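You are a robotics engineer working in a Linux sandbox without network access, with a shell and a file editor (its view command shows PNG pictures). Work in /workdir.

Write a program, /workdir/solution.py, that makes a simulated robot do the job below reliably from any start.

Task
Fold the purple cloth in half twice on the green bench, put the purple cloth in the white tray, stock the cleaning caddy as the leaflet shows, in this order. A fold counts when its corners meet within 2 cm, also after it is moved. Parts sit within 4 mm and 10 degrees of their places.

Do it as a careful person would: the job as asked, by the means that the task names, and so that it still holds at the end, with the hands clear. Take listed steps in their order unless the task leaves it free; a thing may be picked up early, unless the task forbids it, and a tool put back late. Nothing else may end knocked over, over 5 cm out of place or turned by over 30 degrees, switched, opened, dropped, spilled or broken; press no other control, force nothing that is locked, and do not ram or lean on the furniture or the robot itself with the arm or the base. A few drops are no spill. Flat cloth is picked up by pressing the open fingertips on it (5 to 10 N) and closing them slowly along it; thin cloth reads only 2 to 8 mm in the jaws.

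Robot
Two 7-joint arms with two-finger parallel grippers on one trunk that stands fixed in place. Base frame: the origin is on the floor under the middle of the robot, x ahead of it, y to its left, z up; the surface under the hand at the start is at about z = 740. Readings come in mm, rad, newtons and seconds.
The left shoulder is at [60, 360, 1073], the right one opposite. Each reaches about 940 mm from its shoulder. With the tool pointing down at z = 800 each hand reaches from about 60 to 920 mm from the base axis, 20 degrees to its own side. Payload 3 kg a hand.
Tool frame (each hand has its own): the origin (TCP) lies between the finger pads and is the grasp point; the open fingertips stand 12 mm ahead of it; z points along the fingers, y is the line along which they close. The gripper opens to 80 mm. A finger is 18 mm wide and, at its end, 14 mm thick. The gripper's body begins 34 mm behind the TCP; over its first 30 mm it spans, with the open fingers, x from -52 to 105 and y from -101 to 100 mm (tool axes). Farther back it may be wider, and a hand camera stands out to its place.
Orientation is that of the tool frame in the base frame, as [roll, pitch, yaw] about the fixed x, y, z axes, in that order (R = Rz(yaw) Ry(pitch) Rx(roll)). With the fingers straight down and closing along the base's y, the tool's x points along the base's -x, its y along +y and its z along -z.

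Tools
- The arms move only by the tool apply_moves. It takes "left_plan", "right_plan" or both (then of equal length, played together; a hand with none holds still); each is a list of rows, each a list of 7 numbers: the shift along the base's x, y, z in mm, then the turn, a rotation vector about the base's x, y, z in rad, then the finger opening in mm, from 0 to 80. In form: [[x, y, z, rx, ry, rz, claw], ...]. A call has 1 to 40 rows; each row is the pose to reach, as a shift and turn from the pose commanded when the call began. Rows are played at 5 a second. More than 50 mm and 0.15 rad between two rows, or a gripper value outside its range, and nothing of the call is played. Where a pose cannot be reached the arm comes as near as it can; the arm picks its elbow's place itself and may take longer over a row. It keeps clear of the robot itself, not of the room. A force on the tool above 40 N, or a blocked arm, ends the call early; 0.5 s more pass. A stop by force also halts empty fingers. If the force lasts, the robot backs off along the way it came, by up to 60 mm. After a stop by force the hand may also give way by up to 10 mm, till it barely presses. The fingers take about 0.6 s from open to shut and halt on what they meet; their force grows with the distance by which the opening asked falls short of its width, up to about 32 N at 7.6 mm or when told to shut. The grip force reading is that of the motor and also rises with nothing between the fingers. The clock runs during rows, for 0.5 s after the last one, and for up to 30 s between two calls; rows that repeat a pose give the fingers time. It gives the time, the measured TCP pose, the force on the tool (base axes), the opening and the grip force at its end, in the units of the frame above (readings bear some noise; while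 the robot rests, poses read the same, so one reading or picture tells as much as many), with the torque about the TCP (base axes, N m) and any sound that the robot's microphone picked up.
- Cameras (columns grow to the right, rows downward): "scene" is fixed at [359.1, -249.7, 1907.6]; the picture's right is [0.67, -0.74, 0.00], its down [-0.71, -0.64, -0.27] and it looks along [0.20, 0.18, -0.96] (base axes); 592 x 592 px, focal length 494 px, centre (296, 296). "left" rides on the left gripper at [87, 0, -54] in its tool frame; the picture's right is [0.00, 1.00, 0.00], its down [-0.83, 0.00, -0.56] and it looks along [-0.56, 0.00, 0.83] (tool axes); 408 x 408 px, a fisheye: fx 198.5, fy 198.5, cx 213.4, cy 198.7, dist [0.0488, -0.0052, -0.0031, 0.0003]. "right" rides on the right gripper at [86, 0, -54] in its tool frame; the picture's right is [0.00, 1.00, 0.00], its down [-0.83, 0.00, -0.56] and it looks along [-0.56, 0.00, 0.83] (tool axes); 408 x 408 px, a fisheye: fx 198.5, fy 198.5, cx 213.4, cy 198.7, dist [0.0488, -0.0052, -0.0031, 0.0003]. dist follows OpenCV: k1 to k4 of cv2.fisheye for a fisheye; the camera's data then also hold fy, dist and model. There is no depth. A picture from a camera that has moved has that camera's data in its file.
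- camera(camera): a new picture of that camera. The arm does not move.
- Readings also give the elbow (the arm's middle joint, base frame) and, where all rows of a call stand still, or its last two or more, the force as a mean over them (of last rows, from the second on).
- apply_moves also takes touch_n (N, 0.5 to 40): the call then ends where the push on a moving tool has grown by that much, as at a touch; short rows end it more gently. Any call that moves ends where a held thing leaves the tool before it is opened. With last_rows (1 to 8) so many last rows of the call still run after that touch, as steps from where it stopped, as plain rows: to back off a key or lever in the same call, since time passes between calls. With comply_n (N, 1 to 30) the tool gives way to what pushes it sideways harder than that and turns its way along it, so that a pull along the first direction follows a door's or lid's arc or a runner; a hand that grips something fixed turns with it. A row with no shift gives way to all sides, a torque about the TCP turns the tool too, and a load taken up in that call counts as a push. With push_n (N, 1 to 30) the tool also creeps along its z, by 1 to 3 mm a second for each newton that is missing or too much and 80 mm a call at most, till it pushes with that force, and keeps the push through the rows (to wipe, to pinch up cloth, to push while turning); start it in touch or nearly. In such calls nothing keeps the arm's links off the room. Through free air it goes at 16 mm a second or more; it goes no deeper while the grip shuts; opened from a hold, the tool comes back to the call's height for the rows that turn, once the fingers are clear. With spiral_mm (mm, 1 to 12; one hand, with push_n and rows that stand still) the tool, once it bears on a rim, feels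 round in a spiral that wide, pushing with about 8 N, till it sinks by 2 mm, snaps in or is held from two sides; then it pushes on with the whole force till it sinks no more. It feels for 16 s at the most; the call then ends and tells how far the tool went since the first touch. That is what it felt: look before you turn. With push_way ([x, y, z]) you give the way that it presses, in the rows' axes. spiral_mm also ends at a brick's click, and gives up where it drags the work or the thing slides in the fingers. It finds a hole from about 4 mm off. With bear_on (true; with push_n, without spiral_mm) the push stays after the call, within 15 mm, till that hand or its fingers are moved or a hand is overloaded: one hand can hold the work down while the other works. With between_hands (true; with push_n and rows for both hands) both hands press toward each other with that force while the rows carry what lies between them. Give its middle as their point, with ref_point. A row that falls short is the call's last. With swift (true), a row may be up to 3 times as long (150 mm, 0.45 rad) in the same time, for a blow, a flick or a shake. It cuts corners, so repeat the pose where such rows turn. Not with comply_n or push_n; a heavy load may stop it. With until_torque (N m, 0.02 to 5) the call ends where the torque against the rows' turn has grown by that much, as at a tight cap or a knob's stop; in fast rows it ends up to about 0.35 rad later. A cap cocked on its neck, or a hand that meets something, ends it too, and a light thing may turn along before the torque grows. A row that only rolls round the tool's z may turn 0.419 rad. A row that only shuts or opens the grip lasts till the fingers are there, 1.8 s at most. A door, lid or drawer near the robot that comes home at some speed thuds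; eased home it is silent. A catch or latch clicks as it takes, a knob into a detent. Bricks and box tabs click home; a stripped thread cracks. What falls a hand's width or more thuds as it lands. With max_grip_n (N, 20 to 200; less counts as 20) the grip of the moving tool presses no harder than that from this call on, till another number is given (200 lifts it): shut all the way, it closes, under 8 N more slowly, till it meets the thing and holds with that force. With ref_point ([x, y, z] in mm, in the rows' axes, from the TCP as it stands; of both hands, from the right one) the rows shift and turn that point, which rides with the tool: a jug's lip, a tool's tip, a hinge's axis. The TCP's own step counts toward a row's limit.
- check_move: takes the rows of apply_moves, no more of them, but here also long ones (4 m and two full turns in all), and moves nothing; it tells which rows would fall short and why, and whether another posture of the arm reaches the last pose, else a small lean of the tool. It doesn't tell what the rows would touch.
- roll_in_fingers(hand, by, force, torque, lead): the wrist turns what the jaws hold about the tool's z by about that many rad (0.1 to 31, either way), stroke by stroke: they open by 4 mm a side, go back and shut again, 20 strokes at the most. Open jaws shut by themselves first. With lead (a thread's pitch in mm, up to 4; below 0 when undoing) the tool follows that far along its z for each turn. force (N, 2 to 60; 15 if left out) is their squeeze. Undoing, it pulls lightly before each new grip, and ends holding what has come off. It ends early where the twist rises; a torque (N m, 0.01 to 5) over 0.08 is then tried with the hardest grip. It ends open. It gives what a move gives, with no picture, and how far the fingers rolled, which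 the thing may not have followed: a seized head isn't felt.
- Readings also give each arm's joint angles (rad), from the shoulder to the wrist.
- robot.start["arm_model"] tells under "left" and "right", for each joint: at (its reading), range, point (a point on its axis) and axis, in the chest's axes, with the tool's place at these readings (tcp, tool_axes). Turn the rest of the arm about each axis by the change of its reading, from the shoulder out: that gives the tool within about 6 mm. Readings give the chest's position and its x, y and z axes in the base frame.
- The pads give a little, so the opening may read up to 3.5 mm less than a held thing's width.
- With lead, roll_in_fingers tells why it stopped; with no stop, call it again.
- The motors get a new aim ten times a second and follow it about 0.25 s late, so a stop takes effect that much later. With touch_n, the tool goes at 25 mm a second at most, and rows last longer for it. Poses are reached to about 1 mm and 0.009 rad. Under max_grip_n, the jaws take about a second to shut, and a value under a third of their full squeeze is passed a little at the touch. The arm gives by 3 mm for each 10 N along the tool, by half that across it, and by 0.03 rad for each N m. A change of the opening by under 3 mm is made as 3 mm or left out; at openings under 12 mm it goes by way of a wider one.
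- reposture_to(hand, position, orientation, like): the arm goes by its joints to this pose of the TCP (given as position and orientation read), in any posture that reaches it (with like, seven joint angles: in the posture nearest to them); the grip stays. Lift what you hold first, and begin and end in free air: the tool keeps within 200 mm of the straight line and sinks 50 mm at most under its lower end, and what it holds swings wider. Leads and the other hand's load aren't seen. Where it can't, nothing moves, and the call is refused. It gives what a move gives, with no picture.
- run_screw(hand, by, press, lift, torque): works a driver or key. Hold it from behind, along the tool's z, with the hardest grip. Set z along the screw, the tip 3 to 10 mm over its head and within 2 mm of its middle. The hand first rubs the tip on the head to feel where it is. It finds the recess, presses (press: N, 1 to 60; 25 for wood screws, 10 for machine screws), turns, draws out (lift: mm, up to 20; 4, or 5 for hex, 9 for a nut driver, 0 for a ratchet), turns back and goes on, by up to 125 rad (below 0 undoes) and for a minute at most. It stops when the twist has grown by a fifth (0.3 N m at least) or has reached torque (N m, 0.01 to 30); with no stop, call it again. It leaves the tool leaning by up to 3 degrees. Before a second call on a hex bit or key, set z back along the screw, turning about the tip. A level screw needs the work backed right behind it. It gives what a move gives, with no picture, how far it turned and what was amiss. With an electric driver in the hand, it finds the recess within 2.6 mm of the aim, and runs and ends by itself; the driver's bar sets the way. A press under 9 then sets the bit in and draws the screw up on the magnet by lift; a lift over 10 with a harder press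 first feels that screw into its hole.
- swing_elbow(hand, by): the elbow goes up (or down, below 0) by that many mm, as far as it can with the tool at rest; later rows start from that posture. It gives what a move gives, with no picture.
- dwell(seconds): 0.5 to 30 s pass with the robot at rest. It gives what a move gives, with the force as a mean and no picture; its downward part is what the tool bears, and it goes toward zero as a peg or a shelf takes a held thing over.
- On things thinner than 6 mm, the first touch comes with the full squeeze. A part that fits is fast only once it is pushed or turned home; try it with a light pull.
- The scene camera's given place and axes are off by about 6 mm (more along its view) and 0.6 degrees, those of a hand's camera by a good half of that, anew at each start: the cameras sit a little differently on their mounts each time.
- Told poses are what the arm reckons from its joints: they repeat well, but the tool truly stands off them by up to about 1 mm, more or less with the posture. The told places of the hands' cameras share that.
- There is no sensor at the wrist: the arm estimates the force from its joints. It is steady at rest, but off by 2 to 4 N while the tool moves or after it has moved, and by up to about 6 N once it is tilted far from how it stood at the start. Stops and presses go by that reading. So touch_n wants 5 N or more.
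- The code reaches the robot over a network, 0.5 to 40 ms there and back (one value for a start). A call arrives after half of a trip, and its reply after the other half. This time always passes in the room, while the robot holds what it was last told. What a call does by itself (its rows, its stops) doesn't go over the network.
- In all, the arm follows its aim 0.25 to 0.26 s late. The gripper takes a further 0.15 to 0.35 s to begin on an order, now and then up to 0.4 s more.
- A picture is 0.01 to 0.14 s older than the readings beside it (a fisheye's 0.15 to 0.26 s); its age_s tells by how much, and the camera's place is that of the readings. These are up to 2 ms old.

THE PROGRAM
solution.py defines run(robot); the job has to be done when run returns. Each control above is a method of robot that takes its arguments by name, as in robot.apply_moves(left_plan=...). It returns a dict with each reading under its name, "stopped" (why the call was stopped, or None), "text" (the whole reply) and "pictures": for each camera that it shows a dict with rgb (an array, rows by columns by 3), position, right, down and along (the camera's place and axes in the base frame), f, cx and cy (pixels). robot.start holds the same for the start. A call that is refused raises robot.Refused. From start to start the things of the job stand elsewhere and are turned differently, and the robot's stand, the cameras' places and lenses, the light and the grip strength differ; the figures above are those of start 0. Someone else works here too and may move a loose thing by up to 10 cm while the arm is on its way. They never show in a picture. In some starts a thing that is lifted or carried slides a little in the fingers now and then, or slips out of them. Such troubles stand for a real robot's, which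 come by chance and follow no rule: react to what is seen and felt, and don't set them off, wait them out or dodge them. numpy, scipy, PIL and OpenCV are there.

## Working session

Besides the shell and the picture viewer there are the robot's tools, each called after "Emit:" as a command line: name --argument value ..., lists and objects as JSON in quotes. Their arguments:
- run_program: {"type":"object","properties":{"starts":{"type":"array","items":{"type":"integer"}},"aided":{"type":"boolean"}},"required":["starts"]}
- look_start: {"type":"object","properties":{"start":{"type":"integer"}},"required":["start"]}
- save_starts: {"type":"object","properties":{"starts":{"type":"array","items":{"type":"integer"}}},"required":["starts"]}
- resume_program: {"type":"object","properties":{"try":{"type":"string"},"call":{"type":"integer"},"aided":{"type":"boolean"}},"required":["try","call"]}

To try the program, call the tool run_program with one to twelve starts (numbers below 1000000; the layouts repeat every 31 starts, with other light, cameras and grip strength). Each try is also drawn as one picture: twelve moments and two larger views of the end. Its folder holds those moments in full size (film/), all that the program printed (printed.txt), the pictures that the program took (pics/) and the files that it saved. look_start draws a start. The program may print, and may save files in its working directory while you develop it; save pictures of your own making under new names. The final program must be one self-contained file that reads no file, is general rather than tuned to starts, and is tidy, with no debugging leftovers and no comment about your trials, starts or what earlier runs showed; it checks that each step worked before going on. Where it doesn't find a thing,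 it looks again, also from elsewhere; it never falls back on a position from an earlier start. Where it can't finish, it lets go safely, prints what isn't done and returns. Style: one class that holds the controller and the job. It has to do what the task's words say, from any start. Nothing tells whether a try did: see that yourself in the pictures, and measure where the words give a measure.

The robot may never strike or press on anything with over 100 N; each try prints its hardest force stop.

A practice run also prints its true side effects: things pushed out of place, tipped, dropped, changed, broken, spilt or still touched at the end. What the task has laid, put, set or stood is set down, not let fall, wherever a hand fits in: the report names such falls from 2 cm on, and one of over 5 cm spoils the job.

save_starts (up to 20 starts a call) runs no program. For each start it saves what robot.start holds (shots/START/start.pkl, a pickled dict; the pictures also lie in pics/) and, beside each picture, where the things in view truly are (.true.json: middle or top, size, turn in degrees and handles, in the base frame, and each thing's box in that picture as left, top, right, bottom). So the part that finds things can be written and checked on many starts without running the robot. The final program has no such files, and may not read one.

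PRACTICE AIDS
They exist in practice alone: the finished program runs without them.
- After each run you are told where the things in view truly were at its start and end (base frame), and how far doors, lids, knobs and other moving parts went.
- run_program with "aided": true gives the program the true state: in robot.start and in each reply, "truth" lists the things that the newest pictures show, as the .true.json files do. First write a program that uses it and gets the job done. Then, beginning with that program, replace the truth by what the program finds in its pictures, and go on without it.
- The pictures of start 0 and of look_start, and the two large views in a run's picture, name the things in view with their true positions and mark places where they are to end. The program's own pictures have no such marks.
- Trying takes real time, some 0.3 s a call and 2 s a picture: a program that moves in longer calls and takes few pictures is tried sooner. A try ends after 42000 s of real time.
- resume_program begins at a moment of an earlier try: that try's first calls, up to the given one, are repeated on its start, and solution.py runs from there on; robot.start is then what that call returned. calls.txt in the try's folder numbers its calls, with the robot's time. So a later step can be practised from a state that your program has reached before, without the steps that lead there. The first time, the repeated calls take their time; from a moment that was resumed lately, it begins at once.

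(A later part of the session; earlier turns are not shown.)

Emit:
run_program --starts '[200,201,202,203,204,205,206,207,208,209,210,211]'

```text
start 200: the program ran to its end; ended at 574 s after 349 calls; force stops 0; side effects: none; picture: runs/078_start200/film.png
truly, at the start (base frame, mm): purple cloth middle [698.0, -25.0, 741.0], its own corners [[498.0, 129.0, 741.0], [542.0, -223.0, 741.0], [896.0, -174.0, 741.0], [853.0, 169.0, 741.0]], 100% lying open; green bench top [797.0, 333.0, 740.0], turned -90.0 degrees; tray top [704.0, -402.0, 744.0], turned -78.0 degrees; teal mister middle [838.0, 301.0, 794.0], turned 32.0 degrees; red dust blower middle [785.0, 443.0, 799.0], turned 4.0 degrees; yellow lens brush middle [781.0, 328.0, 792.0], turned -79.0 degrees; blue swab tube middle [595.0, 485.0, 781.0], turned 35.0 degrees; orange squeegee middle [720.0, 318.0, 771.0], turned -33.0 degrees; white mister cap middle [716.0, 180.0, 753.0], turned -167.0 degrees; brass thumb nut middle [547.0, 708.0, 753.0], turned -90.0 degrees; brass thumb nut middle [547.0, 628.0, 753.0], turned -90.0 degrees; brass thumb nut middle [599.0, 668.0, 753.0], turned -90.0 degrees; brass thumb nut middle [599.0, 588.0, 753.0], turned -90.0 degrees; clamp rest middle [652.0, 648.0, 746.0], turned -90.0 degrees; red frame middle [637.0, 883.0, 756.0], turned 180.0 degrees; clear press plate middle [707.0, 648.0, 770.0], turned -90.0 degrees
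truly, at the end (base frame, mm): purple cloth middle [701.0, -407.0, 749.0], its own corners [[600.0, -344.0, 751.0], [602.0, -346.0, 745.0], [598.0, -348.0, 746.0], [597.0, -346.0, 748.0]], 26% lying open; green bench top [797.0, 333.0, 740.0], turned -90.0 degrees; tray top [704.0, -402.0, 744.0], turned -78.0 degrees; teal mister middle [547.0, 423.0, 802.0], turned 32.0 degrees; red dust blower middle [547.0, 371.0, 807.0], turned 4.0 degrees; yellow lens brush middle [546.0, 326.0, 800.0], turned -85.0 degrees; blue swab tube middle [547.0, 286.0, 789.0], turned 33.0 degrees; orange squeegee middle [547.0, 244.0, 779.0], turned 88.0 degrees; white mister cap middle [547.0, 423.0, 849.0], turned -168.0 degrees; cleaning caddy middle [547.0, 338.0, 757.0], turned -90.0 degrees; leaflet middle [1008.0, 330.0, 873.0], turned -93.0 degrees; white tray middle [704.0, -402.0, 755.0], turned -78.0 degrees
The folded cloth lies in the tray and the caddy is stocked.

start 201: the program ran to its end; ended at 597 s after 375 calls; force stops 0; side effects: none; picture: runs/078_start201/film.png
truly, at the start (base frame, mm): purple cloth middle [692.0, 3.0, 741.0], its own corners [[476.0, 135.0, 741.0], [558.0, -211.0, 741.0], [904.0, -124.0, 741.0], [825.0, 212.0, 741.0]], 100% lying open; green bench top [797.0, 383.0, 740.0], turned -90.0 degrees; tray top [702.0, -368.0, 744.0], turned -110.0 degrees; teal mister middle [667.0, 511.0, 794.0], turned -32.0 degrees; red dust blower middle [843.0, 373.0, 799.0], turned 33.0 degrees; yellow lens brush middle [672.0, 378.0, 792.0], turned -122.0 degrees; blue swab tube middle [726.0, 270.0, 781.0], turned 94.0 degrees; orange squeegee middle [625.0, 341.0, 771.0], turned -86.0 degrees; white mister cap middle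 [662.0, 244.0, 753.0], turned -158.0 degrees; brass thumb nut middle [547.0, 678.0, 753.0], turned -90.0 degrees; brass thumb nut middle [547.0, 758.0, 753.0], turned -90.0 degrees; brass thumb nut middle [599.0, 718.0, 753.0], turned -90.0 degrees; brass thumb nut middle [599.0, 638.0, 753.0], turned -90.0 degrees; clamp rest middle [652.0, 698.0, 746.0], turned -90.0 degrees
truly, at the end (base frame, mm): purple cloth middle [701.0, -366.0, 749.0], its own corners [[647.0, -261.0, 750.0], [645.0, -260.0, 745.0], [641.0, -263.0, 747.0], [643.0, -263.0, 748.0]], 26% lying open; green bench top [797.0, 383.0, 740.0], turned -90.0 degrees; tray top [702.0, -368.0, 744.0], turned -110.0 degrees; teal mister middle [547.0, 473.0, 802.0], turned -32.0 degrees; red dust blower middle [547.0, 420.0, 807.0], turned 33.0 degrees; yellow lens brush middle [547.0, 375.0, 800.0], turned -121.0 degrees; blue swab tube middle [546.0, 335.0, 789.0], turned 96.0 degrees; orange squeegee middle [546.0, 293.0, 779.0], turned 90.0 degrees; white mister cap middle [547.0, 473.0, 849.0], turned -159.0 degrees; cleaning caddy middle [547.0, 387.0, 757.0], turned -90.0 degrees; leaflet middle [1005.0, 330.0, 873.0], turned -89.0 degrees; white tray middle [702.0, -368.0, 755.0], turned -110.0 degrees
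The folded cloth lies in the tray and the caddy is stocked.

start 202: the program ran to its end; ended at 728 s after 500 calls; force stops 0; side effects: none; picture: runs/078_start202/film.png
truly, at the start (base frame, mm): purple cloth middle [707.0, -37.0, 741.0], its own corners [[501.0, 110.0, 741.0], [558.0, -240.0, 741.0], [910.0, -179.0, 741.0], [855.0, 162.0, 741.0]], 100% lying open; green bench top [797.0, 333.0, 740.0], turned -90.0 degrees; tray top [711.0, -413.0, 744.0], turned -95.0 degrees; teal mister middle [852.0, 355.0, 794.0], turned 68.0 degrees; red dust blower middle [692.0, 187.0, 799.0], turned 70.0 degrees; yellow lens brush middle [647.0, 338.0, 792.0], turned -126.0 degrees; blue swab tube middle [827.0, 456.0, 781.0], turned -143.0 degrees; orange squeegee middle [686.0, 256.0, 771.0], turned -62.0 degrees; white mister cap middle [701.0, 351.0, 753.0], turned 74.0 degrees; cleaning caddy middle [547.0, 338.0, 757.0], turned -90.0 degrees; brass thumb nut middle [599.0, 588.0, 753.0], turned -90.0 degrees; brass thumb nut middle [547.0, 628.0, 753.0], turned -90.0 degrees; brass thumb nut middle [599.0, 668.0, 753.0], turned -90.0 degrees; clamp rest middle [652.0, 648.0, 746.0], turned -90.0 degrees; clear press plate middle [707.0, 648.0, 770.0], turned -90.0 degrees; white tray middle [711.0, -413.0, 755.0], turned -95.0 degrees
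truly, at the end (base frame, mm): purple cloth middle [708.0, -416.0, 748.0], its own corners [[623.0, -329.0, 749.0], [622.0, -332.0, 745.0], [617.0, -341.0, 747.0], [623.0, -330.0, 747.0]], 26% lying open; green bench top [797.0, 333.0, 740.0], turned -90.0 degrees; tray top [711.0, -413.0, 744.0], turned -95.0 degrees; teal mister middle [551.0, 421.0, 802.0], turned 65.0 degrees; red dust blower middle [548.0, 368.0, 807.0], turned 68.0 degrees; yellow lens brush middle [547.0, 322.0, 800.0], turned -128.0 degrees; blue swab tube middle [546.0, 283.0, 789.0], turned 88.0 degrees; orange squeegee middle [544.0, 241.0, 779.0], turned 90.0 degrees; white mister cap middle [551.0, 421.0, 849.0], turned 71.0 degrees; cleaning caddy middle [547.0, 335.0, 757.0], turned -92.0 degrees; leaflet middle [1008.0, 239.0, 873.0], turned -90.0 degrees; white tray middle [711.0, -413.0, 755.0], turned -95.0 degrees
Looking again, as a move ended early: stopped in row 4 (left hand): the held thing left the tool; the commanded pose is now the measured one.
Looking again, as a move ended early: stopped in row 10 (left hand): the held thing left the tool; the commanded pose is now the measured one.
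Looking again, as a move ended early: stopped in row 11 (left hand): the held thing left the tool; the commanded pose is now the measured one.
The folded cloth lies in the tray and the caddy is stocked.

start 203: the program ran to its end; ended at 596 s after 371 calls; force stops 0; side effects: none; picture: runs/078_start203/film.png
truly, at the start (base frame, mm): purple cloth middle [674.0, -35.0, 741.0], its own corners [[456.0, 93.0, 741.0], [543.0, -251.0, 741.0], [889.0, -159.0, 741.0], [803.0, 176.0, 741.0]], 100% lying open; green bench top [797.0, 333.0, 740.0], turned -90.0 degrees; tray top [590.0, -407.0, 744.0], turned -91.0 degrees; teal mister middle [586.0, 502.0, 794.0], turned 174.0 degrees; red dust blower middle [784.0, 439.0, 799.0], turned -56.0 degrees; yellow lens brush middle [688.0, 238.0, 792.0], turned -83.0 degrees; blue swab tube middle [821.0, 250.0, 781.0], turned -6.0 degrees; orange squeegee middle [639.0, 383.0, 771.0], turned -82.0 degrees; white mister cap middle [632.0, 309.0, 753.0], turned -87.0 degrees; cleaning caddy middle [547.0, 338.0, 757.0], turned -90.0 degrees; white tray middle [590.0, -407.0, 755.0], turned -91.0 degrees
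truly, at the end (base frame, mm): purple cloth middle [590.0, -409.0, 747.0], its own corners [[506.0, -324.0, 750.0], [510.0, -320.0, 745.0], [505.0, -324.0, 746.0], [506.0, -322.0, 748.0]], 26% lying open; green bench top [797.0, 333.0, 740.0], turned -90.0 degrees; tray top [590.0, -407.0, 744.0], turned -91.0 degrees; teal mister middle [549.0, 421.0, 802.0], turned 176.0 degrees; red dust blower middle [549.0, 368.0, 807.0], turned -55.0 degrees; yellow lens brush middle [549.0, 322.0, 800.0], turned -83.0 degrees; blue swab tube middle [551.0, 283.0, 789.0], turned -5.0 degrees; orange squeegee middle [552.0, 240.0, 779.0], turned 90.0 degrees; white mister cap middle [549.0, 421.0, 849.0], turned -86.0 degrees; cleaning caddy middle [550.0, 334.0, 757.0], turned -89.0 degrees; leaflet middle [1017.0, 317.0, 873.0], turned -94.0 degrees; white tray middle [590.0, -407.0, 755.0], turned -91.0 degrees
The folded cloth lies in the tray and the caddy is stocked.

start 204: the program ran to its end; ended at 548 s after 341 calls; force stops 1, the hardest at 40 N; side effects: none; picture: runs/078_start204/film.png
truly, at the start (base frame, mm): purple cloth middle [664.0, -63.0, 741.0], its own corners [[463.0, 91.0, 741.0], [508.0, -261.0, 741.0], [862.0, -212.0, 741.0], [818.0, 131.0, 741.0]], 100% lying open; green bench top [797.0, 283.0, 740.0], turned -90.0 degrees; tray top [643.0, -473.0, 744.0], turned -90.0 degrees; teal mister middle [640.0, 354.0, 794.0], turned -6.0 degrees; red dust blower middle [808.0, 303.0, 799.0], turned 22.0 degrees; yellow lens brush middle [667.0, 286.0, 792.0], turned -97.0 degrees; blue swab tube middle [744.0, 278.0, 781.0], turned 73.0 degrees; orange squeegee middle [637.0, 205.0, 771.0], turned -102.0 degrees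; white mister cap middle [727.0, 435.0, 753.0], turned 176.0 degrees; brass thumb nut middle [547.0, 658.0, 753.0], turned -90.0 degrees; brass thumb nut middle [547.0, 578.0, 753.0], turned -90.0 degrees; brass thumb nut middle [599.0, 618.0, 753.0], turned -90.0 degrees; brass thumb nut middle [599.0, 538.0, 753.0], turned -90.0 degrees; clamp rest middle [652.0, 598.0, 746.0], turned -90.0 degrees; red frame middle [637.0, 833.0, 756.0], turned 180.0 degrees; white tray middle [643.0, -473.0, 755.0], turned -90.0 degrees
truly, at the end (base frame, mm): purple cloth middle [642.0, -480.0, 748.0], its own corners [[561.0, -389.0, 750.0], [563.0, -390.0, 745.0], [561.0, -396.0, 746.0], [558.0, -392.0, 747.0]], 25% lying open; green bench top [797.0, 283.0, 740.0], turned -90.0 degrees; tray top [643.0, -473.0, 744.0], turned -90.0 degrees; teal mister middle [547.0, 372.0, 802.0], turned -7.0 degrees; red dust blower middle [548.0, 320.0, 807.0], turned 22.0 degrees; yellow lens brush middle [547.0, 274.0, 800.0], turned -96.0 degrees; blue swab tube middle [547.0, 233.0, 789.0], turned 72.0 degrees; orange squeegee middle [548.0, 192.0, 779.0], turned -90.0 degrees; white mister cap middle [547.0, 372.0, 849.0], turned 175.0 degrees; cleaning caddy middle [547.0, 286.0, 757.0], turned -90.0 degrees; leaflet middle [998.0, 214.0, 873.0], turned -86.0 degrees; white tray middle [643.0, -473.0, 755.0], turned -90.0 degrees
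The folded cloth lies in the tray and the caddy is stocked.

start 205: the program ran to its end; ended at 535 s after 340 calls; force stops 0; side effects: none; picture: runs/078_start205/film.png
truly, at the start (base frame, mm): purple cloth middle [684.0, -97.0, 741.0], its own corners [[480.0, 53.0, 741.0], [532.0, -299.0, 741.0], [885.0, -242.0, 741.0], [834.0, 100.0, 741.0]], 100% lying open; green bench top [797.0, 233.0, 740.0], turned -90.0 degrees; tray top [651.0, -532.0, 744.0], turned -85.0 degrees; teal mister middle [759.0, 180.0, 794.0], turned 66.0 degrees; red dust blower middle [851.0, 388.0, 799.0], turned 125.0 degrees; yellow lens brush middle [789.0, 281.0, 792.0], turned -106.0 degrees; blue swab tube middle [704.0, 423.0, 781.0], turned -33.0 degrees; orange squeegee middle [666.0, 142.0, 771.0], turned -90.0 degrees; white mister cap middle [738.0, 378.0, 753.0], turned -88.0 degrees; cleaning caddy middle [547.0, 238.0, 757.0], turned -90.0 degrees; brass thumb nut middle [599.0, 488.0, 753.0], turned -90.0 degrees; brass thumb nut middle [547.0, 528.0, 753.0], turned -90.0 degrees; white tray middle [651.0, -532.0, 755.0], turned -85.0 degrees; clamp rest middle [652.0, 548.0, 746.0], turned -90.0 degrees; clear press plate middle [707.0, 548.0, 770.0], turned -90.0 degrees; brass thumb nut middle [599.0, 568.0, 753.0], turned -90.0 degrees
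truly, at the end (base frame, mm): purple cloth middle [647.0, -514.0, 748.0], its own corners [[551.0, -442.0, 750.0], [551.0, -444.0, 745.0], [547.0, -453.0, 747.0], [549.0, -443.0, 747.0]], 26% lying open; green bench top [797.0, 233.0, 740.0], turned -90.0 degrees; tray top [651.0, -532.0, 744.0], turned -85.0 degrees; teal mister middle [548.0, 323.0, 802.0], turned 66.0 degrees; red dust blower middle [548.0, 270.0, 807.0], turned 126.0 degrees; yellow lens brush middle [547.0, 224.0, 800.0], turned -106.0 degrees; blue swab tube middle [548.0, 184.0, 789.0], turned -33.0 degrees; orange squeegee middle [548.0, 142.0, 779.0], turned -90.0 degrees; white mister cap middle [548.0, 323.0, 849.0], turned -84.0 degrees; cleaning caddy middle [547.0, 236.0, 757.0], turned -90.0 degrees; leaflet middle [1026.0, 141.0, 873.0], turned -90.0 degrees; white tray middle [651.0, -532.0, 755.0], turned -85.0 degrees
The folded cloth lies in the tray and the caddy is stocked.

start 206: the program ran to its end; ended at 548 s after 348 calls; force stops 0; side effects: none; picture: runs/078_start206/film.png
truly, at the start (base frame, mm): purple cloth middle [675.0, 50.0, 741.0], its own corners [[480.0, 211.0, 741.0], [512.0, -142.0, 741.0], [867.0, -106.0, 741.0], [836.0, 238.0, 741.0]], 100% lying open; green bench top [797.0, 383.0, 740.0], turned -90.0 degrees; tray top [663.0, -347.0, 744.0], turned -87.0 degrees; teal mister middle [670.0, 481.0, 794.0], turned 55.0 degrees; red dust blower middle [767.0, 355.0, 799.0], turned 166.0 degrees; yellow lens brush middle [749.0, 420.0, 792.0], turned -100.0 degrees; blue swab tube middle [757.0, 459.0, 781.0], turned -94.0 degrees; orange squeegee middle [678.0, 305.0, 771.0], turned -31.0 degrees; white mister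 cap middle [866.0, 294.0, 753.0], turned 105.0 degrees; cleaning caddy middle [547.0, 388.0, 757.0], turned -90.0 degrees; brass thumb nut middle [599.0, 638.0, 753.0], turned -90.0 degrees; brass thumb nut middle [547.0, 678.0, 753.0], turned -90.0 degrees; white tray middle [663.0, -347.0, 755.0], turned -87.0 degrees; brass thumb nut middle [599.0, 718.0, 753.0], turned -90.0 degrees; clamp rest middle [652.0, 698.0, 746.0], turned -90.0 degrees; clear press plate middle [707.0, 698.0, 770.0], turned -90.0 degrees
truly, at the end (base frame, mm): purple cloth middle [660.0, -344.0, 749.0], its own corners [[570.0, -265.0, 751.0], [569.0, -268.0, 745.0], [567.0, -272.0, 746.0], [566.0, -270.0, 748.0]], 25% lying open; green bench top [797.0, 383.0, 740.0], turned -90.0 degrees; tray top [663.0, -347.0, 744.0], turned -87.0 degrees; teal mister middle [547.0, 471.0, 802.0], turned 55.0 degrees; red dust blower middle [546.0, 419.0, 807.0], turned 162.0 degrees; yellow lens brush middle [547.0, 372.0, 800.0], turned 117.0 degrees; blue swab tube middle [547.0, 333.0, 789.0], turned -94.0 degrees; orange squeegee middle [547.0, 290.0, 779.0], turned 90.0 degrees; white mister cap middle [547.0, 471.0, 849.0], turned 106.0 degrees; cleaning caddy middle [547.0, 385.0, 757.0], turned -90.0 degrees; leaflet middle [1029.0, 297.0, 873.0], turned -89.0 degrees; white tray middle [663.0, -347.0, 755.0], turned -87.0 degrees
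The folded cloth lies in the tray and the caddy is stocked.

start 207: the program ran to its end; ended at 532 s after 342 calls; force stops 0; side effects: none; picture: runs/078_start207/film.png
truly, at the start (base frame, mm): purple cloth middle [691.0, -108.0, 741.0], its own corners [[490.0, 45.0, 741.0], [536.0, -307.0, 741.0], [889.0, -256.0, 741.0], [845.0, 86.0, 741.0]], 100% lying open; green bench top [797.0, 283.0, 740.0], turned -90.0 degrees; tray top [694.0, -483.0, 744.0], turned -82.0 degrees; teal mister middle [652.0, 431.0, 794.0], turned 52.0 degrees; red dust blower middle [751.0, 329.0, 799.0], turned 28.0 degrees; yellow lens brush middle [659.0, 266.0, 792.0], turned -91.0 degrees; blue swab tube middle [733.0, 421.0, 781.0], turned 33.0 degrees; orange squeegee middle [708.0, 196.0, 771.0], turned -77.0 degrees; white mister cap middle [833.0, 206.0, 753.0], turned 87.0 degrees; cleaning caddy middle [547.0, 288.0, 757.0], turned -90.0 degrees; brass thumb nut middle [599.0, 538.0, 753.0], turned -90.0 degrees; brass thumb nut middle [547.0, 578.0, 753.0], turned -90.0 degrees; brass thumb nut middle [599.0, 618.0, 753.0], turned -90.0 degrees; clamp rest middle [652.0, 598.0, 746.0], turned -90.0 degrees; clear press plate middle [707.0, 598.0, 770.0], turned -90.0 degrees; white tray middle [694.0, -483.0, 755.0], turned -82.0 degrees
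truly, at the end (base frame, mm): purple cloth middle [691.0, -482.0, 747.0], its own corners [[593.0, -414.0, 751.0], [593.0, -415.0, 745.0], [589.0, -421.0, 747.0], [591.0, -415.0, 748.0]], 26% lying open; green bench top [797.0, 283.0, 740.0], turned -90.0 degrees; tray top [694.0, -483.0, 744.0], turned -82.0 degrees; teal mister middle [548.0, 374.0, 802.0], turned 52.0 degrees; red dust blower middle [546.0, 322.0, 807.0], turned 27.0 degrees; yellow lens brush middle [547.0, 276.0, 800.0], turned -91.0 degrees; blue swab tube middle [547.0, 235.0, 789.0], turned 34.0 degrees; orange squeegee middle [547.0, 194.0, 779.0], turned -90.0 degrees; white mister cap middle [548.0, 374.0, 849.0], turned 87.0 degrees; cleaning caddy middle [547.0, 288.0, 757.0], turned -90.0 degrees; leaflet middle [993.0, 288.0, 873.0], turned -82.0 degrees; white tray middle [694.0, -483.0, 755.0], turned -82.0 degrees
The folded cloth lies in the tray and the caddy is stocked.

start 208: the program ran to its end; ended at 527 s after 342 calls; force stops 0; side effects: none; picture: runs/078_start208/film.png
truly, at the start (base frame, mm): purple cloth middle [691.0, -63.0, 741.0], its own corners [[489.0, 89.0, 741.0], [537.0, -263.0, 741.0], [890.0, -210.0, 741.0], [843.0, 132.0, 741.0]], 100% lying open; green bench top [797.0, 333.0, 740.0], turned -90.0 degrees; tray top [669.0, -413.0, 744.0], turned -84.0 degrees; teal mister middle [840.0, 410.0, 794.0], turned -136.0 degrees; red dust blower middle [723.0, 342.0, 799.0], turned 71.0 degrees; yellow lens brush middle [738.0, 400.0, 792.0], turned -89.0 degrees; blue swab tube middle [790.0, 273.0, 781.0], turned -101.0 degrees; orange squeegee middle [645.0, 278.0, 771.0], turned -59.0 degrees; white mister cap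 middle [689.0, 410.0, 753.0], turned -7.0 degrees; cleaning caddy middle [547.0, 338.0, 757.0], turned -90.0 degrees; white tray middle [669.0, -413.0, 755.0], turned -84.0 degrees; brass thumb nut middle [599.0, 588.0, 753.0], turned -90.0 degrees; brass thumb nut middle [547.0, 628.0, 753.0], turned -90.0 degrees
truly, at the end (base frame, mm): purple cloth middle [667.0, -414.0, 748.0], its own corners [[571.0, -340.0, 750.0], [571.0, -341.0, 745.0], [569.0, -351.0, 747.0], [569.0, -345.0, 748.0]], 26% lying open; green bench top [797.0, 333.0, 740.0], turned -90.0 degrees; tray top [669.0, -413.0, 744.0], turned -84.0 degrees; teal mister middle [547.0, 424.0, 802.0], turned -136.0 degrees; red dust blower middle [548.0, 371.0, 807.0], turned 72.0 degrees; yellow lens brush middle [546.0, 326.0, 800.0], turned -89.0 degrees; blue swab tube middle [547.0, 285.0, 789.0], turned -100.0 degrees; orange squeegee middle [547.0, 243.0, 779.0], turned 90.0 degrees; white mister cap middle [547.0, 424.0, 849.0], turned -9.0 degrees; cleaning caddy middle [547.0, 338.0, 757.0], turned -90.0 degrees; leaflet middle [1011.0, 292.0, 873.0], turned -94.0 degrees; white tray middle [669.0, -413.0, 755.0], turned -84.0 degrees
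The folded cloth lies in the tray and the caddy is stocked.

start 209: the program ran to its end; ended at 524 s after 338 calls; force stops 0; side effects: none; picture: runs/078_start209/film.png
truly, at the start (base frame, mm): purple cloth middle [660.0, -149.0, 741.0], its own corners [[454.0, -3.0, 741.0], [512.0, -353.0, 741.0], [863.0, -290.0, 741.0], [807.0, 51.0, 741.0]], 100% lying open; green bench top [797.0, 233.0, 740.0], turned -90.0 degrees; tray top [692.0, -533.0, 744.0], turned -79.0 degrees; teal mister middle [754.0, 312.0, 794.0], turned -105.0 degrees; red dust blower middle [744.0, 117.0, 799.0], turned 34.0 degrees; yellow lens brush middle [665.0, 280.0, 792.0], turned -97.0 degrees; blue swab tube middle [686.0, 351.0, 781.0], turned 141.0 degrees; orange squeegee middle [713.0, 207.0, 771.0], turned -95.0 degrees; white mister cap middle [615.0, 181.0, 753.0], turned -37.0 degrees; cleaning caddy middle [547.0, 238.0, 757.0], turned -90.0 degrees; brass thumb nut middle [599.0, 488.0, 753.0], turned -90.0 degrees; brass thumb nut middle [547.0, 528.0, 753.0], turned -90.0 degrees; clear press plate middle [707.0, 548.0, 770.0], turned -90.0 degrees; clamp rest middle [652.0, 548.0, 746.0], turned -90.0 degrees; brass thumb nut middle [599.0, 568.0, 753.0], turned -90.0 degrees; white tray middle [692.0, -533.0, 755.0], turned -79.0 degrees
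truly, at the end (base frame, mm): purple cloth middle [694.0, -533.0, 749.0], its own corners [[593.0, -471.0, 750.0], [593.0, -469.0, 745.0], [590.0, -476.0, 747.0], [591.0, -469.0, 747.0]], 26% lying open; green bench top [797.0, 233.0, 740.0], turned -90.0 degrees; tray top [692.0, -533.0, 744.0], turned -79.0 degrees; teal mister middle [547.0, 323.0, 802.0], turned -105.0 degrees; red dust blower middle [548.0, 271.0, 807.0], turned 37.0 degrees; yellow lens brush middle [548.0, 225.0, 800.0], turned -134.0 degrees; blue swab tube middle [548.0, 185.0, 789.0], turned 140.0 degrees; orange squeegee middle [548.0, 143.0, 779.0], turned -90.0 degrees; white mister cap middle [547.0, 323.0, 849.0], turned -36.0 degrees; cleaning caddy middle [547.0, 238.0, 757.0], turned -90.0 degrees; leaflet middle [1015.0, 190.0, 873.0], turned -94.0 degrees; white tray middle [692.0, -533.0, 755.0], turned -79.0 degrees
The folded cloth lies in the tray and the caddy is stocked.

start 210: the program ran to its end; ended at 537 s after 338 calls; force stops 0; side effects: none; picture: runs/078_start210/film.png
truly, at the start (base frame, mm): purple cloth middle [676.0, -98.0, 741.0], its own corners [[463.0, 38.0, 741.0], [538.0, -309.0, 741.0], [886.0, -229.0, 741.0], [813.0, 109.0, 741.0]], 100% lying open; green bench top [797.0, 283.0, 740.0], turned -90.0 degrees; tray top [626.0, -490.0, 744.0], turned -95.0 degrees; teal mister middle [812.0, 349.0, 794.0], turned -149.0 degrees; red dust blower middle [754.0, 262.0, 799.0], turned -73.0 degrees; yellow lens brush middle [692.0, 273.0, 792.0], turned -120.0 degrees; blue swab tube middle [712.0, 373.0, 781.0], turned 150.0 degrees; orange squeegee middle [766.0, 159.0, 771.0], turned -100.0 degrees; white mister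 cap middle [647.0, 227.0, 753.0], turned -178.0 degrees; cleaning caddy middle [547.0, 288.0, 757.0], turned -90.0 degrees; white tray middle [626.0, -490.0, 755.0], turned -95.0 degrees; brass thumb nut middle [599.0, 538.0, 753.0], turned -90.0 degrees; brass thumb nut middle [547.0, 578.0, 753.0], turned -90.0 degrees
truly, at the end (base frame, mm): purple cloth middle [622.0, -478.0, 747.0], its own corners [[541.0, -390.0, 749.0], [542.0, -388.0, 745.0], [535.0, -395.0, 747.0], [542.0, -388.0, 748.0]], 26% lying open; green bench top [797.0, 283.0, 740.0], turned -90.0 degrees; tray top [626.0, -490.0, 744.0], turned -95.0 degrees; teal mister middle [547.0, 373.0, 802.0], turned -149.0 degrees; red dust blower middle [548.0, 321.0, 807.0], turned -73.0 degrees; yellow lens brush middle [547.0, 275.0, 800.0], turned -149.0 degrees; blue swab tube middle [548.0, 235.0, 789.0], turned 151.0 degrees; orange squeegee middle [548.0, 193.0, 779.0], turned -91.0 degrees; white mister cap middle [547.0, 373.0, 849.0], turned 179.0 degrees; cleaning caddy middle [547.0, 287.0, 757.0], turned -90.0 degrees; leaflet middle [966.0, 280.0, 873.0], turned -91.0 degrees; white tray middle [626.0, -490.0, 755.0], turned -95.0 degrees
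The folded cloth lies in the tray and the caddy is stocked.

start 211: the program ran to its end; ended at 735 s after 489 calls; force stops 0; side effects: none; picture: runs/078_start211/film.png
truly, at the start (base frame, mm): purple cloth middle [707.0, -37.0, 741.0], its own corners [[501.0, 110.0, 741.0], [558.0, -240.0, 741.0], [910.0, -179.0, 741.0], [855.0, 162.0, 741.0]], 100% lying open; green bench top [797.0, 333.0, 740.0], turned -90.0 degrees; tray top [745.0, -397.0, 744.0], turned -78.0 degrees; teal mister middle [734.0, 186.0, 794.0], turned 48.0 degrees; red dust blower middle [772.0, 468.0, 799.0], turned -41.0 degrees; yellow lens brush middle [687.0, 278.0, 792.0], turned -122.0 degrees; blue swab tube middle [680.0, 497.0, 781.0], turned 143.0 degrees; orange squeegee middle [791.0, 333.0, 771.0], turned -43.0 degrees; white mister cap middle [735.0, 337.0, 753.0], turned 118.0 degrees; brass thumb nut middle [547.0, 708.0, 753.0], turned -90.0 degrees; brass thumb nut middle [547.0, 628.0, 753.0], turned -90.0 degrees; white tray middle [745.0, -397.0, 755.0], turned -78.0 degrees; brass thumb nut middle [599.0, 668.0, 753.0], turned -90.0 degrees; brass thumb nut middle [599.0, 588.0, 753.0], turned -90.0 degrees; clamp rest middle [652.0, 648.0, 746.0], turned -90.0 degrees
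truly, at the end (base frame, mm): purple cloth middle [744.0, -398.0, 749.0], its own corners [[644.0, -340.0, 750.0], [643.0, -337.0, 745.0], [641.0, -339.0, 746.0], [641.0, -338.0, 748.0]], 25% lying open; green bench top [797.0, 333.0, 740.0], turned -90.0 degrees; tray top [745.0, -397.0, 744.0], turned -78.0 degrees; teal mister middle [548.0, 424.0, 802.0], turned 48.0 degrees; red dust blower middle [547.0, 371.0, 807.0], turned -41.0 degrees; yellow lens brush middle [547.0, 325.0, 800.0], turned -122.0 degrees; blue swab tube middle [548.0, 286.0, 789.0], turned -175.0 degrees; orange squeegee middle [546.0, 243.0, 779.0], turned 90.0 degrees; white mister cap middle [548.0, 424.0, 849.0], turned 116.0 degrees; cleaning caddy middle [547.0, 338.0, 757.0], turned -90.0 degrees; leaflet middle [1001.0, 250.0, 873.0], turned -91.0 degrees; white tray middle [745.0, -397.0, 755.0], turned -78.0 degrees
Looking again, as a move ended early: stopped in row 8 (left hand): the held thing left the tool; the commanded pose is now the measured one.
Looking again, as a move ended early: stopped in row 3 (left hand): the held thing left the tool; the commanded pose is now the measured one.
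The folded cloth lies in the tray and the caddy is stocked.
```

```bash
cd /workdir && cp solution.py dev/good_078.py && ls runs/078_start204 && grep -n -i "force\b\|stopp" runs/078_start204/calls.txt | head -20; head -5 runs/078_start204/calls.txt; ls dev
```

```text
calls.txt
film
film.png
pics
printed.txt
solution.py
1 1.1 s apply_moves
2 4.2 s apply_moves
3 5.5 s apply_moves
4 5.5 s camera
5 8.0 s apply_moves
base0.py
build.sh
ca.sh
cam.py
cl.sh
dr.py
e1.py
e10.py
e11.py
e12.py
e13.py
e14.py
e15.py
e16.py
e17.py
e18.py
e19.py
e2.py
e20.py
e21.py
e22.py
e23.py
e24.py
e25.py
e26.py
e27.py
e28.py
e3.py
e4.py
e5.py
e6.py
e7.py
e8.py
e9.py
good_074.py
good_078.py
hook.py
job.py
kin.py
lg.sh
mk.sh
mont.py
off.py
pp.py
show.py
t1.py
t10.py
t11.py
t12.py
t13.py
t14.py
t15.py
t16.py
t17.py
t18.py
t19.py
t2.py
t20.py
t21.py
t22.py
t23.py
t24.py
t25.py
t26.py
t27.py
t28.py
t29.py
t3.py
t30.py
t31.py
t32.py
t33.pkl
t33.py
t34.py
t35.py
t36.py
t37.py
t38.pkl
t38.py
t39.py
t4.py
t40.py
t41.pkl
t41.py
t42.py
t43.py
t44.py
t45.py
t46.py
t47.py
t5.py
t6.py
t7.py
t8.py
t9.py
tab.py
truth.py
vis.py
x1.py
x2.py
x3.py
x4.py
x5.py
x6.py
x7.py
x8.py
x9.py
```

View /workdir/runs/078_start204/film.png

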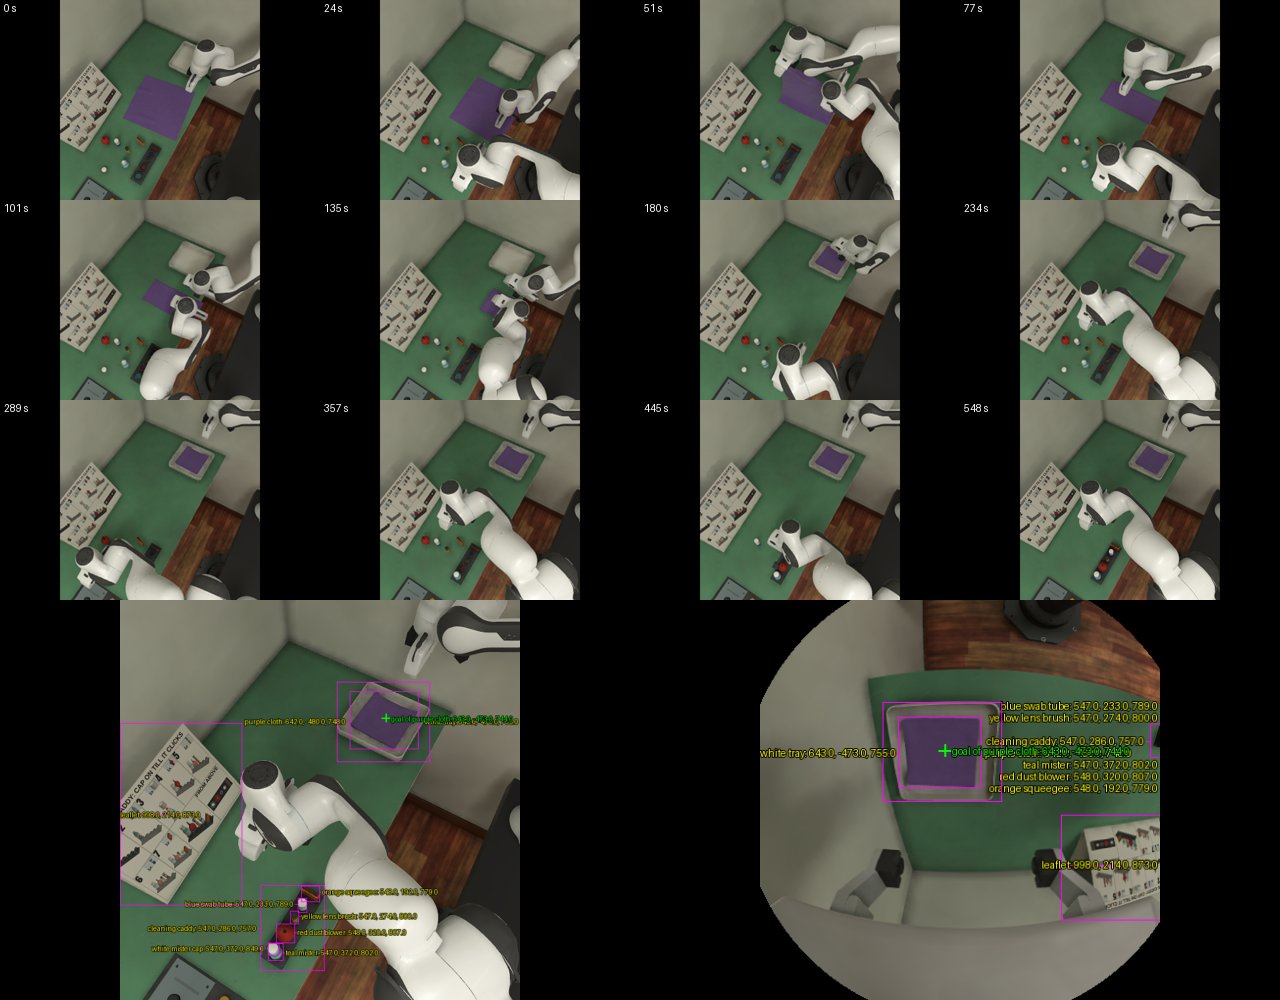

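```bash
cd /workdir && cat dev/hook.py dev/ca.sh dev/build.sh && bash dev/build.sh dev
```

```text
# ---- development only
import pickle, traceback, time, builtins, os
np.set_printoptions(precision=1,suppress=True,linewidth=250)
LOG=open('log.txt','w')
def print(*a,**k): builtins.print(*a,file=LOG,flush=True)
NAMES={'mister':'teal mister','cap':'white mister cap','blower':'red dust blower','brush':'yellow lens brush','swab tube':'blue swab tube','squeegee':'orange squeegee','caddy':'cleaning caddy','cloth':'purple cloth','tray':'tray'}
class Spy:
    def __init__(s,r): s.r=r; s.start=r.start; s.Refused=r.Refused; s.T={}; s.n=0; s.note(r.start); s.seen={}; s.pics=[]; s.where=''; s.last=r.start; s.inhand=None
    def note(s,st):
        t=st.get('truth') or []; t=t.get('things',[]) if isinstance(t,dict) else t
        s.fresh={x['name']:x for x in t}; s.T.update(s.fresh)
    def __getattr__(s,n):
        f=getattr(s.r,n)
        def g(**k):
            st=f(**k); s.n+=1
            if n=='check_move':
                pass
                return st
            s.note(st)
            if n!='camera': s.last=st
            ex=[l for l in st['text'].split('\n') if not l.startswith(('left joints','left_','right_','time','chest','left joints','right joints','truth','stops so far'))]
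            if n=='camera':
                c=k['camera']; s.pics.append(dict(call=s.n,cam=c,where=s.where,pic={a:b for a,b in st['pictures'][c].items()},read={a:b for a,b in s.last.items() if a not in('pictures','text','truth','arm_model')},truth=dict(s.T),fresh=list(s.fresh)))
            elif ex or st['stopped']:
                hs=[h for h in HANDS if h+'_plan' in k] or HANDS
                print('   #%d t%.0f'%(s.n,st['time']),[e.replace('the force on the tool changed by as much as was asked','TOUCH').split('; the commanded')[0][:130] for e in ex],*[(h[0],st[h+'_position'],st[h+'_force'],st[h+'_finger_gap']) for h in hs])
            for nm,x in s.fresh.items():
                if nm in NAMES.values() and ('centre' in x or 'top' in x):
                    c=np.array(x.get('centre',x.get('top'))); cloth=nm=='purple cloth'
                    if nm in s.seen and np.linalg.norm(c-s.seen[nm])>5 and (s.where.split(':')[-1] not in nm or not s.where) and (not cloth or min(s.last[h+'_position'][2] for h in HANDS)>850 and min(s.last[h+'_finger_gap'] for h in HANDS)>20): print('   MOVED #%d'%s.n,s.where,nm,s.seen[nm],'->',c,x.get('tilt'))
                    s.seen[nm]=c
            part=s.where.split(':')[-1]
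            if part in PARTS and NAMES[part] in s.fresh and n=='apply_moves' and k['left_plan'][-1][6]==0 and st['left_finger_gap']>3:
                R=Rotation.from_euler('xyz',st['left_orientation']).as_matrix(); v=(np.array(s.T[NAMES[part]]['centre'])-st['left_position'])@R
                if s.inhand is not None and np.linalg.norm(v-s.inhand)>2.2: print('   SLID #%d'%s.n,part,s.inhand,v,s.T[NAMES[part]]['tilt'])
                s.inhand=v
            elif n=='apply_moves': s.inhand=None
            return st
        return g
    def tr(s,name):
        x=s.T.get(NAMES[name])
        if not x: return None
        if name=='cloth':
            c=np.array(x['own_corners']); D=np.linalg.norm(c[:,None]-c,axis=2)
            return str(c.astype(int).tolist()).replace(', ',' '),x['top_z'],x['lies_open'],*(['GAP %.0f'%D.max()] if D.max()<100 else ['gap %.0f %.0f'%(D[0,3],D[1,2])] if D[0,3]<100 else [])
        if name=='tray': return x['top'],x['yaw']
        return [int(v) for v in x['centre']],x['yaw'],x['tilt']
def short(v):
    if isinstance(v,dict): return '{..}' if 'image' in v else {k:short(x) for k,x in v.items()}
    if isinstance(v,(list,tuple)): return '['+' '.join(str(short(x)) for x in v)+']'
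    if isinstance(v,(float,np.floating)): return round(float(v),2)
    return str(v) if isinstance(v,np.ndarray) else v
def middle(n,pose):
    z=PARTS[n]['points'][:,2]; return placed(np.array([[0,0,(z.min()+z.max())/2]]),pose)[0]
def brief(self,name,part,r):
    spy=self.robot
    if name=='survey':
        t=spy.T.get('cleaning caddy'); l=spy.T.get('leaflet')
        o='caddy err %s back %.0f/%s clutter %d stocked %d'%(t and self.caddy[[0,1,3]]-[*t['centre'][:2],t['yaw']+90],self.back(l['centre'][1] if l else 300),l and l['centre'][0]-96,len(self.clutter),len(self.stocked))
        for n in PARTS:
            t=spy.T.get(NAMES[n])
            if n not in self.parts: o+=' | MISSING %s %s'%(n,spy.tr(n))
            elif t:
                e=middle(n,self.parts[n])-t['centre']
                if np.linalg.norm(e)>4.5 or self.parts[n][4] or t['tilt']>5: o+=' | %s%s %s err %s true %s'%('WRONG ' if np.linalg.norm(e)>8+8*(n=='cap') or abs(self.parts[n][4]-t['tilt'])>12 and n!='cap' else '',n,self.parts[n][3:],e,spy.tr(n))
        return o
    if name=='plan_transfer': return r and 'take %s put %s carry z %s'%(r[3],r[5],[int(k[2]) for k in r[7]])
    if name=='take': return short(r[1])
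    if name=='inspect': return short(self.parts[part])
    if name=='look_along_cap': return len(r)
    if name=='plan_rake': return r and short(r[1:])
    if name=='true_aim': return np.degrees(Rotation.from_matrix(self.aim['left']).as_rotvec()).round(2).tolist()
    return short(r)
def trace(name):
    f=getattr(Job,name)
    def g(self,*a,**k):
        spy=self.robot; old=spy.where; part=a[0] if a and isinstance(a[0],str) and a[0] in NAMES else None
        spy.where=name+(':'+part if part else ':cap' if 'cap' in name else '') if not (old and name.startswith('find')) else old
        try: r=f(self,*a,**k)
        finally: spy.where=old
        who=part or ('tray' if name=='find_tray' else 'cloth' if name in CLOTHY else None)
        print('#%d t%.0f'%(spy.n,self.reading['time']),name,part or '',brief(self,name,part,r),*(['| true',spy.tr(who)] if who else []),*(['jaws',self.jaws('left'),self.jaws('right')] if name=='take' or name in CLOTHY else []))
        return r
    setattr(Job,name,g)
CLOTHY=['see_cloth','slide','bring_to_edge','grip_hem','fold','carry']
for n in ['survey','plan_transfer','take','held_foot','true_aim','insert','transfer','mount_error','find_tray','find_edge','tap_cap','inspect','look_along_cap','plan_rake','rake']+CLOTHY:
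    if hasattr(Job,n): trace(n)
_hem_fit=hem_fit
def hem_fit(views,hem):
    r=_hem_fit(views,hem)
    if len(views)>1: print('   tail',np.array(hem),'->',r[0],round(r[1],2))
    return r
_rep=Job.reposture
def rep(self,hand,key,like):
    _rep(self,hand,key,like); print('   repost',hand,np.array(key),[round(q,2) for q in self.reading[hand+'_joint angles']])
Job.reposture=rep
def run(robot):
    spy=Spy(robot); job=Job(spy); t0=time.time()
    try: MAIN(job)
    except Exception: print(traceback.format_exc())
    print('END t%.0f real %.0f'%(job.reading['time'],time.time()-t0),{n:spy.tr(n) for n in NAMES})
    pickle.dump(spy.pics,open('pics.pkl','wb'))
#!/bin/bash
# ca.sh N [extra regex] [width]: troubles in caddy logs
for d in /workdir/runs/$1_start*; do echo "== $(basename $d) $(grep -oE "GAP [0-9]+" $d/log.txt | tail -1) $(grep -E '^(Not done|The folded)' $d/log.txt | cut -c1-110 | sed 's/The folded.*/DONE/') $(grep -oE '^END t[0-9]+ real [0-9]+' $d/log.txt) surveys $(grep -c ' survey ' $d/log.txt)"; grep -E "Looking|Error|left the tool|WRONG|MISSING|MOVED|SLID|leant|40 N${2:+|$2}" $d/log.txt | grep -v "^Looking.*left the tool" | sed -E 's/caddy err [^|]*//; s/stopped in row [0-9]+ \(left hand\): //; s/ +/ /g' | cut -c1-${3:-190} | head -${4:-10}; done
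#!/bin/bash
# build.sh [dev "main code" [extra.py]]
cd /workdir; cat src/[a-e]_*.py > dev/job.py
if [ "$1" = dev ]; then (cat dev/job.py; cat dev/hook.py; [ -n "$3" ] && cat $3; echo "def MAIN(job):"; echo "    ${2:-job.run()}") > solution.py; else cp dev/job.py solution.py; fi
python -c "import ast;ast.parse(open('solution.py').read())"
```

Emit:
run_program --starts '[204]' --aided true

```text
start 204: the program ran to its end; ended at 803 s after 526 calls; force stops 1, the hardest at 40 N; side effects: none; picture: runs/079_start204/film.png
truly, at the start (base frame, mm): purple cloth middle [664.0, -63.0, 741.0], its own corners [[463.0, 91.0, 741.0], [508.0, -261.0, 741.0], [862.0, -212.0, 741.0], [818.0, 131.0, 741.0]], 100% lying open; green bench top [797.0, 283.0, 740.0], turned -90.0 degrees; tray top [643.0, -473.0, 744.0], turned -90.0 degrees; teal mister middle [640.0, 354.0, 794.0], turned -6.0 degrees; red dust blower middle [808.0, 303.0, 799.0], turned 22.0 degrees; yellow lens brush middle [667.0, 286.0, 792.0], turned -97.0 degrees; blue swab tube middle [744.0, 278.0, 781.0], turned 73.0 degrees; orange squeegee middle [637.0, 205.0, 771.0], turned -102.0 degrees; white mister cap middle [727.0, 435.0, 753.0], turned 176.0 degrees; brass thumb nut middle [547.0, 658.0, 753.0], turned -90.0 degrees; brass thumb nut middle [547.0, 578.0, 753.0], turned -90.0 degrees; brass thumb nut middle [599.0, 618.0, 753.0], turned -90.0 degrees; brass thumb nut middle [599.0, 538.0, 753.0], turned -90.0 degrees; clamp rest middle [652.0, 598.0, 746.0], turned -90.0 degrees; red frame middle [637.0, 833.0, 756.0], turned 180.0 degrees; white tray middle [643.0, -473.0, 755.0], turned -90.0 degrees
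truly, at the end (base frame, mm): purple cloth middle [644.0, -473.0, 748.0], its own corners [[554.0, -389.0, 750.0], [559.0, -391.0, 745.0], [555.0, -398.0, 747.0], [552.0, -393.0, 748.0]], 25% lying open; green bench top [797.0, 283.0, 740.0], turned -90.0 degrees; tray top [643.0, -473.0, 744.0], turned -90.0 degrees; teal mister middle [548.0, 372.0, 802.0], turned -7.0 degrees; red dust blower middle [548.0, 320.0, 807.0], turned 22.0 degrees; yellow lens brush middle [547.0, 275.0, 800.0], turned 81.0 degrees; blue swab tube middle [548.0, 234.0, 789.0], turned 74.0 degrees; orange squeegee middle [548.0, 192.0, 779.0], turned -90.0 degrees; white mister cap middle [548.0, 372.0, 849.0], turned 175.0 degrees; cleaning caddy middle [547.0, 287.0, 757.0], turned -90.0 degrees; leaflet middle [998.0, 214.0, 873.0], turned -86.0 degrees; white tray middle [643.0, -473.0, 755.0], turned -90.0 degrees
```

```bash
cd /workdir && bash dev/build.sh && cmp solution.py dev/good_078.py; bash dev/ca.sh 079 "" 260 20; grep -n -B4 -A4 "40 N" runs/079_start204/log.txt | cut -c1-260
```

```text
== 079_start204 GAP 10 DONE END t802 real 1159 surveys 14
 #60 t110 ['stopped in row 3 (right hand): the force on the tool passed its limit at 40 N (the readings are from after the stop)'] ('l', [437.3, -54.8, 752.4], [4.8, -0.4, 0.4], 2.5) ('r', [436.3, -185.7, 750.3], [-2.2, -0.5, 1.8], 2.5)
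 #251 t426 ['heard: thud', 'the held thing left the tool'] ('l', [550.3, 275.4, 872.4], [0.9, 2.0, -0.2], 0.0)
 MOVED #346 rake yellow lens brush [598. 224. 749.] -> [628. 218. 749.] 89
24-#54 t96 bring_to_edge  [ 431.5 -126.     0.   175.3] | true ('[[429 -35 737] [786 -38 743] [786 -43 741] [432 -37 736]]', 751.0, 0.51, 'gap 4 5') jaws 79.8 79.8
25-   repost right [ 471.5 -191.7  900.     0.     0.    20. ] [0.57, 0.05, -0.08, 2.45, -0.41, 0.85, -0.78]
26-   repost left [471.5 -60.4 900.    0.    0.  -24. ] [-0.59, 1.02, 1.33, 2.2, -1.15, 0.67, -0.17]
27-   tail [ 431.5 -126.     0.   175.3] -> [ 428.8 -124.1   -0.2  173.6] 1.72
28:   #60 t110 ['stopped in row 3 (right hand): the force on the tool passed its limit at 40 N (the readings are from after the stop)'] ('l', [437.3, -54.8, 752.4], [4.8, -0.4, 0.4], 2.5) ('r', [436.3, -185.7, 750.3], [-2.2, -0.5, 1.8], 2.5)
29-#61 t114 grip_hem  [[ 504.5 -124.1 1106.     0.     0.     0.   -18.    15. ] 131.32 15.32] | true ('[[505 -35 1124] [518 -39 769] [510 -44 766] [504 -38 1121]]', 1125.0, 0.04, 'gap 4 10') jaws 2.8 2.5
30-   tail [ 469.5 -126.     0.   175.3] -> [ 479.4 -119.8   -1.4  175.4] 1.67
31-   tail [ 479.4 -119.8   -1.4  175.3] -> [ 480.2 -119.6   -1.   177.9] 1.84
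32-#71 t134 fold  [ 480.2 -119.6   -1.   177.9] | true ('[[471 -29 745] [482 -30 741] [480 -37 742] [471 -33 743]]', 759.0, 0.26, 'GAP 12') jaws 29.8 29.5
```

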